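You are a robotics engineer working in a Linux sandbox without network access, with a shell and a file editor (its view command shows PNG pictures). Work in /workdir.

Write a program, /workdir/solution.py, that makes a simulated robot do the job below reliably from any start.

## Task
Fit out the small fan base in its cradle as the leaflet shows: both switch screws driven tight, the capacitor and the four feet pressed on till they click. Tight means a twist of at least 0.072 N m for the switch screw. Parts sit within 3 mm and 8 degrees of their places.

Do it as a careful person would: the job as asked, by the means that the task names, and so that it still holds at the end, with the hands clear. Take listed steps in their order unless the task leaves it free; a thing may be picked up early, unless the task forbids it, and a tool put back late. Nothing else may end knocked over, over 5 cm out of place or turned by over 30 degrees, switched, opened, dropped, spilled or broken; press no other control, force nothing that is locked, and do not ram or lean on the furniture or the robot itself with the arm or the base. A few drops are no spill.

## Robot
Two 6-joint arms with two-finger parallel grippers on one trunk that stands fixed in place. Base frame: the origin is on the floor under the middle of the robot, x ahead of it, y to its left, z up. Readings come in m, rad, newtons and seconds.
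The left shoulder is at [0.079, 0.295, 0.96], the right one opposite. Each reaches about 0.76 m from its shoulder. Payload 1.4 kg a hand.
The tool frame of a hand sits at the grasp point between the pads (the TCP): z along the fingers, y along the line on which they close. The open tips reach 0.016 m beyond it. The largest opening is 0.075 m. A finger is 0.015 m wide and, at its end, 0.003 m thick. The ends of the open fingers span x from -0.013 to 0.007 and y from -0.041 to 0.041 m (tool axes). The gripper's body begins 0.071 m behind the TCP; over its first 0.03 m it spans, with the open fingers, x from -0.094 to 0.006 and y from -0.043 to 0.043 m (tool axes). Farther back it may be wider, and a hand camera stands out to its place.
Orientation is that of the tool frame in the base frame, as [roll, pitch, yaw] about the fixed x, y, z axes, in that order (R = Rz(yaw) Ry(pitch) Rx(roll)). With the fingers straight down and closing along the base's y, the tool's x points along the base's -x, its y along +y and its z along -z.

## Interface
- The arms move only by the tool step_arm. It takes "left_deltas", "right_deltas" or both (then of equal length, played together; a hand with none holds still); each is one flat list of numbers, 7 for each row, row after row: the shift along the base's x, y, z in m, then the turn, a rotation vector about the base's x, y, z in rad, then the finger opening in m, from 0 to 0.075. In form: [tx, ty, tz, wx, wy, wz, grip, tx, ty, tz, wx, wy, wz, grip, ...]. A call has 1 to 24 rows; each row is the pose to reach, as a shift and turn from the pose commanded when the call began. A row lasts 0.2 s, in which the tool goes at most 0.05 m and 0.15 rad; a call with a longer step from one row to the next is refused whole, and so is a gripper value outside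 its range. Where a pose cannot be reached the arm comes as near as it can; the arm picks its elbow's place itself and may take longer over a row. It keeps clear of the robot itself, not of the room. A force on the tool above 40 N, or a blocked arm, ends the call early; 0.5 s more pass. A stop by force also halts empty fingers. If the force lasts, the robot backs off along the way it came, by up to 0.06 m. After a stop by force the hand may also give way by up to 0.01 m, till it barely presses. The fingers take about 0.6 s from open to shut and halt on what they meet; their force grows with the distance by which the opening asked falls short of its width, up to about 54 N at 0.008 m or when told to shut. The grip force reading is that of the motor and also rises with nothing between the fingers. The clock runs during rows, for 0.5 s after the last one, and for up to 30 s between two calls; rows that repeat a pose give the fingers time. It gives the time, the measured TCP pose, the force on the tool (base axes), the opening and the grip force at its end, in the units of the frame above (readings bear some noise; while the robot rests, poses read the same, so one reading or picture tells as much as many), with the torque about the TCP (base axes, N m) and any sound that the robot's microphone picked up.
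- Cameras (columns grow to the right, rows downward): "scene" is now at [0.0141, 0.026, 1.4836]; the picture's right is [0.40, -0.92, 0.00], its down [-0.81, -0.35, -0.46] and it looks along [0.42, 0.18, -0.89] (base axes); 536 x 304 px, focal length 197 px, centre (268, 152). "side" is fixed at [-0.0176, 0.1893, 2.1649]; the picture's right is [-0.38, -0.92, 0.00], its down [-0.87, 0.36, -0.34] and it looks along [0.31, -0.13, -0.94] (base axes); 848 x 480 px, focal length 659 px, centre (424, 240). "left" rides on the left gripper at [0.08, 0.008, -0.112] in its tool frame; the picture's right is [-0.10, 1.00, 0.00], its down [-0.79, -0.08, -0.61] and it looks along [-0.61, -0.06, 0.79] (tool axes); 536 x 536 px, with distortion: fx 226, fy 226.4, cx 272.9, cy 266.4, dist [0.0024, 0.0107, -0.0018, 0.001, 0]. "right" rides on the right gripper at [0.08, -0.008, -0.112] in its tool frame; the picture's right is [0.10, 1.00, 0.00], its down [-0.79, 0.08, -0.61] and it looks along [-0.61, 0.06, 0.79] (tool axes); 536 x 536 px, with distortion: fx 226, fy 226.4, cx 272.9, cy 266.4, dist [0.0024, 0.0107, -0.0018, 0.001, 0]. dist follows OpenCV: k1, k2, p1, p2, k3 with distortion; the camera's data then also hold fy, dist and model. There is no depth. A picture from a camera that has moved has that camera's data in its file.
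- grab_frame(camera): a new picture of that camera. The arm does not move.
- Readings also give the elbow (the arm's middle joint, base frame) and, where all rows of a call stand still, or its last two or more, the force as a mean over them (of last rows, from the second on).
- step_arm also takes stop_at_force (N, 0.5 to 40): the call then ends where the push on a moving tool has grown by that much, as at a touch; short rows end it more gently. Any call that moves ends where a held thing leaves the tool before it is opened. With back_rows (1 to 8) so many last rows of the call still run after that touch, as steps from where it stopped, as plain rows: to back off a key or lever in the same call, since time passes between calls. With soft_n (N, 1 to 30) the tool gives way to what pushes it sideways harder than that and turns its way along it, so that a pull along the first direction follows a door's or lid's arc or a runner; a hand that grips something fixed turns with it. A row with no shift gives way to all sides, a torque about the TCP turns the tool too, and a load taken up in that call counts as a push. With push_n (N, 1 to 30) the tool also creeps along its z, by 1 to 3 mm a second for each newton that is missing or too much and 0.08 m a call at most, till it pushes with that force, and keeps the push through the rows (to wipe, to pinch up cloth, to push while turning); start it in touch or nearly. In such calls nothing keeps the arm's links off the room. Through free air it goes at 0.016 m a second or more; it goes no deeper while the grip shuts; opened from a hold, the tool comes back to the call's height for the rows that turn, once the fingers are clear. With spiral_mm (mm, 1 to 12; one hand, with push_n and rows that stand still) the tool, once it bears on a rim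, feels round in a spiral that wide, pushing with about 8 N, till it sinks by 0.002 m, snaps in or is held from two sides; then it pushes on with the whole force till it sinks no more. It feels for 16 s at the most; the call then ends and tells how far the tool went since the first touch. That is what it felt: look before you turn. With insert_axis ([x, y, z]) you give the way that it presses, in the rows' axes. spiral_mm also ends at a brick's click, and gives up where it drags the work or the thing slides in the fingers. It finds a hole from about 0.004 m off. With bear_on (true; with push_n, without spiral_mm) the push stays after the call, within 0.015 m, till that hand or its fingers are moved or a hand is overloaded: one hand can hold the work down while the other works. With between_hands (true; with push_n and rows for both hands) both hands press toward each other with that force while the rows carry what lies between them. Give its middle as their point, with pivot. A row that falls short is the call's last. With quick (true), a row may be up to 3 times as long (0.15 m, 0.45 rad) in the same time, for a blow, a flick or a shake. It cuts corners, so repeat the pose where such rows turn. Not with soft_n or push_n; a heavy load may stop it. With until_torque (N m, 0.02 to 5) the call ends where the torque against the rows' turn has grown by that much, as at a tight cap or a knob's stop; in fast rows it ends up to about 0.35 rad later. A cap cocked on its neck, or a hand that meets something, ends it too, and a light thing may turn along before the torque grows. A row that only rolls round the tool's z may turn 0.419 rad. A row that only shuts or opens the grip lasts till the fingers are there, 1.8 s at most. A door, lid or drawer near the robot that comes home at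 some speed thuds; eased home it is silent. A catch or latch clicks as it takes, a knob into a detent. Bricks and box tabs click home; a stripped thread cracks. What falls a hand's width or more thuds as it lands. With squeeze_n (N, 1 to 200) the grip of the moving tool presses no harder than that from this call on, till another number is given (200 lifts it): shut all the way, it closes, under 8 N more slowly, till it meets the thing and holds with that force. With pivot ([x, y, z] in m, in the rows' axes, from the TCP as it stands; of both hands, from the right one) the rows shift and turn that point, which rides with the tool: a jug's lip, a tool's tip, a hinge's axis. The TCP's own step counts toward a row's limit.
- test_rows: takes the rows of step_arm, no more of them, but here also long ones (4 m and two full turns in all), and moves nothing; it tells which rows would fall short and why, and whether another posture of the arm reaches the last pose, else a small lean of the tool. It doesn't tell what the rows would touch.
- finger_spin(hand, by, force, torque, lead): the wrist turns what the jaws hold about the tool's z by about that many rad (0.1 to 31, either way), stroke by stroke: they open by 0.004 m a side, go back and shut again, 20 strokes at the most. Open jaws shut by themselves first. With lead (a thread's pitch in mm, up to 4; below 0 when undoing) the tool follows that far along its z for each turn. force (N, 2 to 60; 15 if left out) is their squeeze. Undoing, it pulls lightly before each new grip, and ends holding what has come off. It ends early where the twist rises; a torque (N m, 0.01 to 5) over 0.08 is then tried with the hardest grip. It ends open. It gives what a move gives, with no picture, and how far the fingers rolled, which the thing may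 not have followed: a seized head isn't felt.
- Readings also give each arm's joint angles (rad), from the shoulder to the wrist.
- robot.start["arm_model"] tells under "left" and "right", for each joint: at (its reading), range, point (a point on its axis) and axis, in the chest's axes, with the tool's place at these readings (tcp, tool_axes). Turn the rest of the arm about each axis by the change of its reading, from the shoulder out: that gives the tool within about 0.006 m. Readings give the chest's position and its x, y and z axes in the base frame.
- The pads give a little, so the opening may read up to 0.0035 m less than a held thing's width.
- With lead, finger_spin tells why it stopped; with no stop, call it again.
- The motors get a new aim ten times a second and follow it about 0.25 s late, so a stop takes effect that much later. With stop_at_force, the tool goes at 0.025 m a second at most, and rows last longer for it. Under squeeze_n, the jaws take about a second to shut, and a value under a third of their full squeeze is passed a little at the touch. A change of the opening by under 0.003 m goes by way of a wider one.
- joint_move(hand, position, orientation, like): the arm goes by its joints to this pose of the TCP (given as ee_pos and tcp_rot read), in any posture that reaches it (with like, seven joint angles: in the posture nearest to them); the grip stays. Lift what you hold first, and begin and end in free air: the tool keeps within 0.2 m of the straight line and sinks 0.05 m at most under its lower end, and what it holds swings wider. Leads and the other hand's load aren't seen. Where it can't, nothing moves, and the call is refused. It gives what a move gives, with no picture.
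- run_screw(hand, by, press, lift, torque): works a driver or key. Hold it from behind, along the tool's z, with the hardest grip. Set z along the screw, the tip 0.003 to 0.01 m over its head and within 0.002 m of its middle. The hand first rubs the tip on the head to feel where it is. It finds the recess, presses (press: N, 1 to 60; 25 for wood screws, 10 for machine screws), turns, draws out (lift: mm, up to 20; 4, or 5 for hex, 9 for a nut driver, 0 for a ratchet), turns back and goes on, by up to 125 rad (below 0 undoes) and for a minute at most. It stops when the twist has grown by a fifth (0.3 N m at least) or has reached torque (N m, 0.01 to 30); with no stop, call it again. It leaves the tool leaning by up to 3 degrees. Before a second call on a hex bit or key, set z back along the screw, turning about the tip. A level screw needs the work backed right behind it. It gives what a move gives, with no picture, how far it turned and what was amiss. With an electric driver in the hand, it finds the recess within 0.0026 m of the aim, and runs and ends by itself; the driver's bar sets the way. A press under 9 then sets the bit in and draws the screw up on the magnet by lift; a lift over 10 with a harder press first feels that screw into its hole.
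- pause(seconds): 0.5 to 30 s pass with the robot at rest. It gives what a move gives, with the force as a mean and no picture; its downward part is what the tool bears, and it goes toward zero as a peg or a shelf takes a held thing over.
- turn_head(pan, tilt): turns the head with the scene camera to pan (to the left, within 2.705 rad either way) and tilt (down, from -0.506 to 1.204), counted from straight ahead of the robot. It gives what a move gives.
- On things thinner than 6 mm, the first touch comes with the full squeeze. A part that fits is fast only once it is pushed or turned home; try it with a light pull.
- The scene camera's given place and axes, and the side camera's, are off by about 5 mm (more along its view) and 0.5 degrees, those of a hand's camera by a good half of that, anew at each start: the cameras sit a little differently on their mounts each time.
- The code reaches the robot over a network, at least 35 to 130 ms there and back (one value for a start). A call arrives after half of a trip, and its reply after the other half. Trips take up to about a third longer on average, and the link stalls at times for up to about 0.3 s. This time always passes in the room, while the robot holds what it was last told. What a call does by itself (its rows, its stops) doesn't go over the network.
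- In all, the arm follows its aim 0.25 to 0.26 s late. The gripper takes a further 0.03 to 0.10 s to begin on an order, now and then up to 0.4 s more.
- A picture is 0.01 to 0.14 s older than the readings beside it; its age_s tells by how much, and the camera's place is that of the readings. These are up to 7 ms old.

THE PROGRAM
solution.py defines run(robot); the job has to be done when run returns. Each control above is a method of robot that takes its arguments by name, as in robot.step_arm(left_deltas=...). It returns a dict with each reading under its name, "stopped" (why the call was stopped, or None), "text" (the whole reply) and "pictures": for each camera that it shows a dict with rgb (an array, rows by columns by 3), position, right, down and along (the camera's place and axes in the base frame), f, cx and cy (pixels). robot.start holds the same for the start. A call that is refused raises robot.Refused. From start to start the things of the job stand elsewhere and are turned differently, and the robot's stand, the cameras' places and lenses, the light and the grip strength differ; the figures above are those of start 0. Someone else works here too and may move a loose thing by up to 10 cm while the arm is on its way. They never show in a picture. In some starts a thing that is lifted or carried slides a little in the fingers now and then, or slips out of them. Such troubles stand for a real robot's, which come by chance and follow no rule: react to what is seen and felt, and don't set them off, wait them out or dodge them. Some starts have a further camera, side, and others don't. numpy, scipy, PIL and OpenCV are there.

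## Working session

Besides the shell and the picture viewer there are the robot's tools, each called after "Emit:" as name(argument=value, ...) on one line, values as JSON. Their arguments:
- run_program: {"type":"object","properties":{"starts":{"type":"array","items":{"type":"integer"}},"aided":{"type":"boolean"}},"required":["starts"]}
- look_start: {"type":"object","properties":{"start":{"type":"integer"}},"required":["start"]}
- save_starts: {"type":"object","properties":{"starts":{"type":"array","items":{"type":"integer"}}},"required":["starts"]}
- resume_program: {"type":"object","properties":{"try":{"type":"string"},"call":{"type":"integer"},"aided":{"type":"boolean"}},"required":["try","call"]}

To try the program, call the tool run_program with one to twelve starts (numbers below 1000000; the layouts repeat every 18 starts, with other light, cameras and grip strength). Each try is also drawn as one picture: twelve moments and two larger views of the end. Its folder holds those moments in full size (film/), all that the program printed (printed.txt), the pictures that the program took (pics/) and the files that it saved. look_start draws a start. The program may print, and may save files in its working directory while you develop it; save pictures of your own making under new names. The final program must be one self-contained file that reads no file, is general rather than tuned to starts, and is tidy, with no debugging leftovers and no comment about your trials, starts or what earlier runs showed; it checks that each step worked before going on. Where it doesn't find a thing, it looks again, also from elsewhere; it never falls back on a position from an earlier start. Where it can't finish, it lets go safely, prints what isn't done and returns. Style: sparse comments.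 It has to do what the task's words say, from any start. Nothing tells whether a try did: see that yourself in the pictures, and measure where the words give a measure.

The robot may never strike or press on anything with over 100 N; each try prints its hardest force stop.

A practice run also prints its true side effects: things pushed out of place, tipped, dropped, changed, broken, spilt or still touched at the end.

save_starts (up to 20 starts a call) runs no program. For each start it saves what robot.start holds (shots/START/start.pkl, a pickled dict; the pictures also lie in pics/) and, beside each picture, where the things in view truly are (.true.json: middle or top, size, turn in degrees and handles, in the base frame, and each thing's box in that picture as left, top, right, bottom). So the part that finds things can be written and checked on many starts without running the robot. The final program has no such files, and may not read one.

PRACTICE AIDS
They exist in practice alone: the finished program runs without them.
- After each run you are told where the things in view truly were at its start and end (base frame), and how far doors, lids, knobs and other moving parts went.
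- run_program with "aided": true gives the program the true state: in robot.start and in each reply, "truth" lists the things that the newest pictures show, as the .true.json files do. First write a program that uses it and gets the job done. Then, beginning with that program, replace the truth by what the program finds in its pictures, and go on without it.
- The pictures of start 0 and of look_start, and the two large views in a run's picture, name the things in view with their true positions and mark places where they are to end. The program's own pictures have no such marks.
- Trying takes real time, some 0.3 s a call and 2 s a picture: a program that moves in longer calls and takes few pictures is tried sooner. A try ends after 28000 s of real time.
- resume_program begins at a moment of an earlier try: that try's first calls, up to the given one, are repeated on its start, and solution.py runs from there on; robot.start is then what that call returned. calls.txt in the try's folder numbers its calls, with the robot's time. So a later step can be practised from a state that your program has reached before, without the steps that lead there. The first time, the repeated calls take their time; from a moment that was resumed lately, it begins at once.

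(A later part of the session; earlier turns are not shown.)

View /workdir/tmp/a.png

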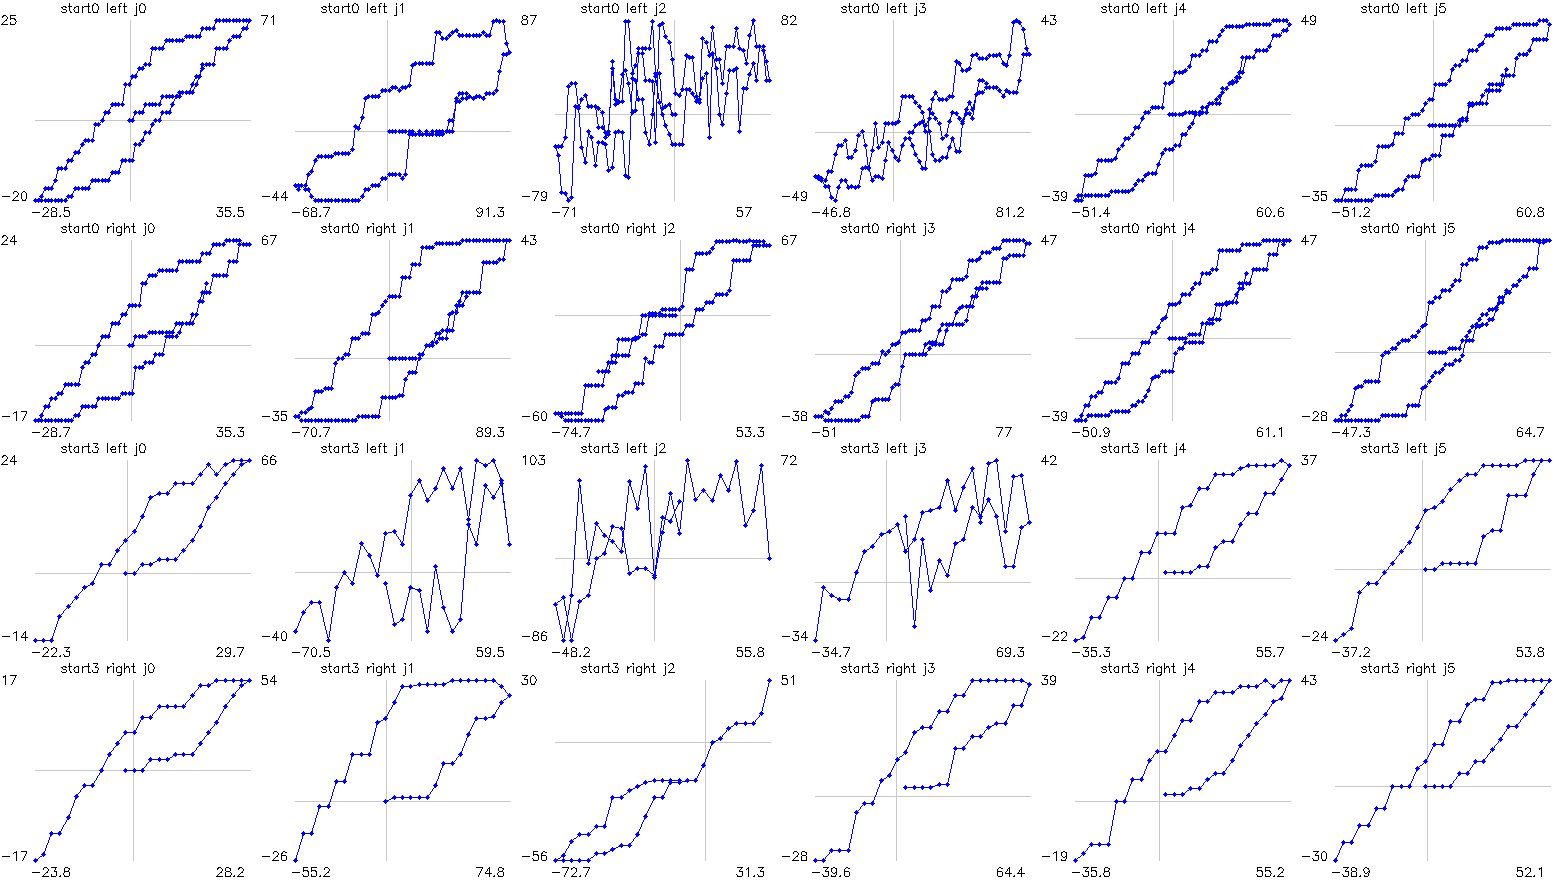

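```bash
cd /workdir; ls; wc -l src/*.py; cat src/kin.py src/arm.py
```

```text
build.sh
pics
resume.sh
runs
shots
solution.py
src
start0
tmp
  229 src/arm.py
   31 src/devarm.py
   74 src/devlog.py
  297 src/find.py
   54 src/hand.py
  205 src/handle.py
  137 src/kin.py
   83 src/kinds.py
  108 src/parts.py
  100 src/plan.py
  159 src/see.py
  107 src/shape.py
  194 src/world.py
 1778 total
import copy
import functools
import math

import numpy as np
import cv2
from scipy import ndimage
from scipy.linalg import block_diag
from scipy.spatial import ConvexHull
from scipy.spatial.distance import cdist
from scipy.spatial.transform import Rotation

EX, EY, EZ = np.eye(3)
HANDS = ('left', 'right')


def rot(v):
    return cv2.Rodrigues(np.array(v, float))[0]


def rotvec(R):
    return Rotation.from_matrix(R).as_rotvec()


def pose(R=None, p=(0, 0, 0)):
    T = np.eye(4)
    if R is not None:
        T[:3, :3] = R
    T[:3, 3] = p
    return T


def inv(T):
    return pose(T[:3, :3].T, -T[:3, :3].T @ T[:3, 3])


def apply(T, pts):
    return np.asarray(pts, float) @ T[:3, :3].T + T[:3, 3]


def unit(v):
    v = np.asarray(v, float)
    return v / (np.linalg.norm(v) + 1e-12)


def wrap(a, period=2 * math.pi):
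    return (a + period / 2) % period - period / 2


def yaw_of(T):
    return math.atan2(T[1, 0], T[0, 0])


def flat(x, y, z, yaw=0.0):
    return pose(rot(EZ * yaw), (x, y, z))


def shifted(T, d):
    return pose(T[:3, :3], T[:3, 3] + np.asarray(d, float))


def between(A, B, s):
    return pose(rot(s * rotvec(B[:3, :3] @ A[:3, :3].T)) @ A[:3, :3], A[:3, 3] + s * (B[:3, 3] - A[:3, 3]))


def twist(x):
    return pose(rot(x[3:]), x[:3])


def untwist(T):
    return np.r_[T[:3, 3], rotvec(T[:3, :3])]


def adjoint(T):
    R = T[:3, :3]
    return np.block([[R, np.cross(T[:3, 3], R.T).T], [np.zeros((3, 3)), R]])


class Chain:
    """One arm's joints, unwound to their zero readings, in the base frame."""

    def __init__(self, start, hand):
        m = start['arm_model'][hand]
        keep = [0, 1, 3, 4, 5, 6]
        P = np.array(m['point'], float)[keep]
        A = np.array(m['axis'], float)[keep]
        T = pose(np.array(m['tool_axes'], float).T, m['tcp'])
        for i, a in enumerate(np.array(m['at'])[keep]):
            R = rot(-unit(A[i]) * a)
            M = pose(R, P[i] - R @ P[i])
            P[i + 1:], A[i + 1:], T = apply(M, P[i + 1:]), A[i + 1:] @ R.T, M @ T
        up = np.array([0, 0, round(start['chest position'][2], 3)])
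        self.P, self.A = np.round(P, 3) + up, np.round(A)
        self.home = pose(np.round(T[:3, :3]), np.round(T[:3, 3], 4) + up)
        self.lo, self.hi = np.array(m['range'], float)[keep].T
        self.side = 1 if hand == 'left' else -1
        self.wrist = np.array([self.P[3, 0], self.P[0, 1], self.P[4, 2]])
        self.wrist_in_tool = apply(inv(self.home), self.wrist)

    def frames(self, q):
        M, out = np.eye(4), []
        for p, a, x in zip(self.P, self.A, q):
            R = rot(a * x)
            M = M @ pose(R, p - R @ p)
            out.append(M)
        return out

    def fk(self, q):
        return self.frames(q)[-1] @ self.home

    def jacobian(self, q):
        F = self.frames(q)
        tip = (F[-1] @ self.home)[:3, 3]
        ax = np.array([M[:3, :3] @ a for M, a in zip(F, self.A)])
        at = np.array([apply(M, p) for M, p in zip(F, self.P)])
        return np.vstack([np.cross(ax, tip - at).T, ax.T])

    def ik(self, T):
        """Elbow-up joint angles for tool poses, and the room left to the nearest limit (below 0: out of reach)."""
        R = T[..., :3, :3]
        W = R @ self.wrist_in_tool + T[..., :3, 3] - self.P[0]
        az = np.arctan2(W[..., 1], W[..., 0])
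        cos, sin = np.cos(az)[..., None], np.sin(az)[..., None]
        ahead, aside, up = cos * R[..., 0, :] + sin * R[..., 1, :], cos * R[..., 1, :] - sin * R[..., 0, :], R[..., 2, :]
        pitch = np.arctan2(ahead[..., 2], up[..., 2]) % (2 * math.pi)
        upper, fore = self.P[2] - self.P[1], self.P[3] - self.P[2]
        a, b, c = upper[2], math.hypot(fore[0], fore[2]), self.P[4, 2] - self.P[3, 2]
        r = np.hypot(W[..., 0], W[..., 1]) - (self.P[1, 0] - self.P[0, 0]) - c * np.sin(pitch)
        h = W[..., 2] + self.P[0, 2] - self.P[1, 2] - c * np.cos(pitch)
        d = np.hypot(r, h)
        bend = np.arccos(np.clip((d * d - a * a - b * b) / (2 * a * b), -1, 1))
        shoulder = np.arctan2(r, h) - np.arctan2(b * np.sin(bend), a + b * np.cos(bend))
        elbow = bend - math.atan2(fore[0], fore[2])
        S = (np.cos(pitch)[..., None] * ahead - np.sin(pitch)[..., None] * up) @ self.home[:3, :3].T
        swing = np.arccos(np.clip(-self.side * aside[..., 2], -1, 1))
        q = np.stack([az * self.A[0, 2], shoulder, elbow, pitch - shoulder - elbow, swing, np.arctan2(S[..., 2], S[..., 0])], -1)
        return q, np.minimum(np.minimum(q - self.lo, self.hi - q).min(-1), (a + b - d) * 20)


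# ---------------------------------------------------------------- the arms

FRICTION = np.array([9, 30, 18, 16, 16, 12]) * 1e-3
SHAKE = FRICTION * (1, 1, -1, 1, 1, 1)
STIFFNESS = np.array([80, 80, 80, 40, 10, 10.0])
LOWEST, HIGHEST = np.array([-9, -9, 0.42, -9, -9, -9]), np.array([9, 9, 2.55, 9, 9, 9])
OPEN = 0.075


class Trouble(Exception):
    pass


def gravity_torque(chain, F):
    tau = np.zeros(6)
    at = np.array([apply(M, p) for M, p in zip(F, chain.P)])
    ax = np.array([M[:3, :3] @ a for M, a in zip(F, chain.A)])
    masses = ((1, chain.P[1] + (0, 0, 0.13), 1.47), (2, chain.P[2] + (-0.05, 0, 0.12), 0.98), (3, chain.P[3] + (0, 0, 0.04), 0.47),
              (4, chain.wrist, 0.4), (5, apply(chain.home, (-0.04, 0, -0.09)), 0.6))
    for i, p, m in masses:
        lever = apply(F[i], p) - at[:i + 1]
        tau[:i + 1] += 9.81 * m * (ax[:i + 1, 1] * lever[:, 0] - ax[:i + 1, 0] * lever[:, 1])
    return tau


class Arm:
    # errors: joint zeros, sag, gear play, the shoulder's place, the camera's place (6 each)
    USUAL = np.r_[[0] * 6, 0, 0.5, 1.5, 3.5, 3.5, 0, -2.6, -1.8, -0.5, -0.8, -2, -1.4, [0] * 12] * 1e-3
    SPREAD = np.r_[8, 12, 12, 50, 25, 45, 0.1, 0.5, 1, 2, 4, 0.1, 0.4, [0.8] * 5, 2, 2, 2, 2, 2, 0.1, 3, 3, 3, 5, 5, 5] * 1e-3

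    def __init__(self, robot, name):
        self.robot, self.name, self.chain = robot, name, Chain(robot.start, name)
        self.side, self.root = self.chain.side, self.chain.P[0]
        self.note(robot.start)
        self.lens = inv(self.chain.fk(self.q)) @ View(robot.start['pictures'][name]).told
        self.errors, self.sure = self.USUAL.copy(), None
        self.sent, self.aim, self.grip = self.chain.fk(self.q), self.q, min(self.gap, OPEN)
        self.play, self.bias, self.load = np.zeros(6), np.zeros(6), None
        self.tint = np.array([0.12, -0.23])
        elbow, wrist = self.chain.P[2:4]
        self.forearm = pose(rot(EY * math.atan2(*(wrist - elbow)[::2])), elbow)

    def note(self, reply):
        R = Rotation.from_euler('xyz', reply[self.name + '_tcp_rot']).as_matrix()
        self.q = self.chain.ik(pose(R, reply[self.name + '_ee_pos']))[0]
        self.gap, self.reply = reply[self.name + '_finger_gap'], reply

    # where the hand truly is

    def links(self, q, play, tau=None):
        e = self.errors
        tau = gravity_torque(self.chain, self.chain.frames(q)) if tau is None else tau
        stand = pose(None, self.root) @ twist(e[18:24]) @ pose(None, -self.root)
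        return stand, q + e[:6] + e[6:12] * tau + e[12:18] * play

    def tool(self, q=None):
        stand, true = self.links(self.q, self.play) if q is None else self.links(q, 0)
        return stand @ self.chain.fk(true)

    def mount(self):
        return self.lens @ twist(self.errors[24:])

    def reach(self, tools):
        """For the tool's poses the true joint angles, and the room left to the limits."""
        true, room = self.chain.ik(pose(None, self.root) @ inv(twist(self.errors[18:24])) @ pose(None, -self.root) @ tools)
        q = true - self.errors[:6]
        limits = np.minimum(q - np.maximum(self.chain.lo + FRICTION, LOWEST), np.minimum(self.chain.hi - FRICTION, HIGHEST) - q)
        return true, np.minimum(limits.min(-1), np.where(room < 0, room, 9))

    def solve(self, T):
        """The readings at which the tool is at T, and the room left."""
        true, room = self.reach(T)
        return 2 * true - self.links(true, 0)[1], room

    def measure_mount(self, views):
        """The fingers in the pictures tell how the camera sits on the hand."""
        bare = [copy.copy(v) for v in views]
        for v in bare:
            v.T, v.hiders = self.lens, []
        fit = fit_edges([finger_outline(v.gap / MM) for v in bare], np.eye(4), bare, Arm.SPREAD[24:], (12, 10, 8, 6, 4, 3, 2, 1.5, 1.5))
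        if fit.share > 0.5:
            blur = 9 * np.linalg.inv(fit.info + np.eye(6) * 1e2) + np.diag([0.25e-3] * 3 + [1e-3] * 3) ** 2
            A = adjoint(self.lens)
            self.sure = untwist(inv(self.lens) @ inv(fit.T) @ self.lens), A.T @ np.linalg.inv(blur) @ A

    def balls(self, gap=None):
        hand = hand_balls(round((self.grip if gap is None else gap) / MM), self.side)
        if self.load is None:
            return hand
        pts = apply(self.load.held, self.load.shape.skin)
        return np.vstack([hand, np.c_[pts, np.zeros(len(pts))]])

    def solids(self):
        tool = self.tool()
        parts = [(hand_shape(round(self.gap / MM)), tool), (CAMERA, tool @ self.lens), (FOREARM, self.chain.frames(self.q)[2] @ self.forearm)]
        return parts + ([(self.load.shape, tool @ self.load.held)] if self.load else [])

    # moving

    def send(self, aims, grip=None, **options):
        """One row for each of these motor aims, and more where a step would be too long."""
        self.grip = self.grip if grip is None else float(np.clip(grip, 0, OPEN))
        far = 2.8 if options.get('quick') else 0.95
        poses, last = [], self.sent
        for q in aims:
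            T = self.chain.fk(np.clip(q, np.maximum(self.chain.lo + 0.003, LOWEST - 0.13), self.chain.hi - 0.003))
            d = untwist(inv(last) @ T)
            n = max(1, math.ceil(max(np.linalg.norm(d[:3]) / 0.05, np.linalg.norm(d[3:]) / 0.15) / far))
            poses += [between(last, T, k / n) for k in range(1, n + 1)]
            last = T
        text = ''
        while poses:
            rows = [np.r_[T[:3, 3] - self.sent[:3, 3], rotvec(T[:3, :3] @ self.sent[:3, :3].T), self.grip] for T in poses[:24]]
            n = next((i for i, r in enumerate(rows) if np.linalg.norm(r[3:6]) > 2.8), len(rows))
            self.note(self.robot.step_arm(**{self.name + '_deltas': np.ravel(rows[:n]).tolist()}, **options))
            self.sent, poses, text = poses[n - 1], poses[n:], text + self.reply['text']
            if self.reply['stopped']:
                break
        self.aim = aims[-1]
        return text

    def follow(self, path, grip=None, pace=1.0, rest=1):
        """Along the joint path, with the friction made up for."""
        aims, at = [], self.q
        for q in path:
            d = untwist(inv(self.chain.fk(at)) @ self.chain.fk(q))
            n = max(1, math.ceil(max(np.linalg.norm(d[:3]) / 0.04, np.linalg.norm(d[3:]) / 0.125, abs(q - at).max() / 0.16) / pace))
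            for k in range(1, n + 1):
                self.play = np.clip(self.play + (q - at) / n / 0.003, -1, 1)
                aims.append(at + (q - at) * k / n + self.bias + 0.9 * FRICTION * self.play)
            at = q
        self.send(aims + aims[-1:] * rest, grip)
        return not self.reply['stopped'] and (abs(self.q - at) < 1.5 * FRICTION + 0.02).all()

    def shake(self, path, strength, grip=None):
        """Along the joint path while the motors rock to and fro, which frees the joints from their friction."""
        n = len(strength)
        knots = np.linspace(0, n - 1, len(path))
        middle = np.array([np.interp(np.arange(n), knots, column) for column in np.array(path).T]).T + self.bias
        aims = [q + SHAKE * s * (-1) ** i for i, (q, s) in enumerate(zip(middle, strength)) for _ in (0, 1)]
        self.play = np.zeros(6)
        return self.send(aims + [middle[-1]], grip, quick=True)

    def glide(self, T, grip=None, learn=True):
        """A short, exact move."""
        q = self.solve(T)[0]
        way = [self.solve(between(self.tool(), T, s))[0] for s in (0.5, 1)]
        n = int(np.clip(np.linalg.norm((self.tool() - T)[:3, 3]) / 0.007, 0, 4))
        self.shake([(self.q + way[0]) / 2, way[0], q] + [q] * 3 if n else [q], np.r_[[1.3] * n, np.linspace(1.4, 0.8, 7)], grip)
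        if learn:
            self.bias += np.clip(q - self.q, -0.012, 0.012) * 0.6
        return np.linalg.norm((self.tool() - T)[:3, 3])

    def pushing(self, q, force, at=None):
        """The motor aim that presses with this force while the joints stay at q."""
        lever = np.zeros(3) if at is None else at - self.tool(q)[:3, 3]
        return q + self.chain.jacobian(q).T @ np.r_[force, np.cross(lever, force)] / STIFFNESS

    def fingers(self, grip, **options):
        return self.send([self.aim] * 2, grip, **options)

    def anchor(self):
        """Make the commanded pose known again."""
        T = self.chain.fk(self.q)
        like = list(self.reply[self.name + '_joint angles'])
        turn = Rotation.from_matrix(T[:3, :3]).as_euler('xyz').tolist()
        try:
            self.note(self.robot.joint_move(hand=self.name, position=T[:3, 3].tolist(), orientation=turn, like=like))
        except self.robot.Refused:
            pass
        self.sent, self.aim = T, self.chain.ik(T)[0]

    def picture(self):
        view = View(self.robot.grab_frame(camera=self.name)['pictures'][self.name])
        view.arm, view.q, view.play, view.gap = self, self.q, self.play, self.gap
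        self.aim_view(view)
        return view

    def aim_view(self, view):
        stand, true = self.links(view.q, view.play)
        view.tool = stand @ self.chain.fk(true)
        view.T = view.tool @ self.mount()
        view.hiders = [(hand_shape(round(view.gap / MM)), view.tool, 0.0012)]


class Rig:
    """Learns the arms' errors and the base's place from every picture that shows the base."""

    def __init__(self, arms, base):
        self.arms, self.base, self.sightings = arms, base, []

    def add(self, view, fit):
        tau = gravity_torque(view.arm.chain, view.arm.chain.frames(view.q))
        blur = 4 * np.linalg.inv(fit.info + np.eye(6) * 1e2) + np.diag([0.25e-3] * 3 + [0.6e-3] * 3) ** 2
        self.sightings.append((view.arm, view.q, view.play, tau, inv(view.T) @ fit.T, blur))
        for _ in range(3 if len(self.sightings) < 16 else 1):
            self.improve()

    def improve(self):
        H, b = np.diag(np.r_[[Arm.SPREAD[k % 30] ** -2 for k in range(60)], 1e2, 1e2, 1e1]), np.zeros(63)
        for i, arm in enumerate(self.arms):
            own = slice(30 * i, 30 * i + 30)
            b[own] = (arm.USUAL - arm.errors) / arm.SPREAD ** 2
            if arm.sure is not None:
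                lens = slice(30 * i + 24, 30 * i + 30)
                H[lens, lens] += arm.sure[1]
                b[lens] += arm.sure[1] @ (arm.sure[0] - arm.errors[24:])
        back = inv(self.base)
        for arm, q, play, tau, seen, blur in self.sightings:
            stand, true = arm.links(q, play, tau)
            F = [back @ stand @ M for M in arm.chain.frames(true)]
            camera = F[-1] @ arm.chain.home @ arm.mount()
            ax = np.array([M[:3, :3] @ a for M, a in zip(F, arm.chain.A)])
            joints = np.c_[np.cross([apply(M, p) for M, p in zip(F, arm.chain.P)], ax), ax].T
            J, k = np.zeros((6, 63)), 30 * self.arms.index(arm)
            J[:, k:k + 30] = np.hstack([joints, joints * tau, joints * play, adjoint(back @ pose(None, arm.root)), adjoint(camera)])
            J[:, 60:] = -np.eye(6)[:, [0, 1, 5]]
            r = untwist(camera @ seen)
            W = np.linalg.inv(blur + joints @ joints.T * 1e-3 ** 2)
            if sum(s[0] is arm for s in self.sightings) > 3:
                W = W / max(1, r @ W @ r / 20) ** 0.8
            H += J.T @ W @ J
            b -= J.T @ W @ r
        x = np.linalg.solve(H, b)
        for i, arm in enumerate(self.arms):
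            arm.errors = arm.errors + x[30 * i:30 * i + 30]
        self.base = self.base @ flat(x[60], x[61], 0, x[62])
```

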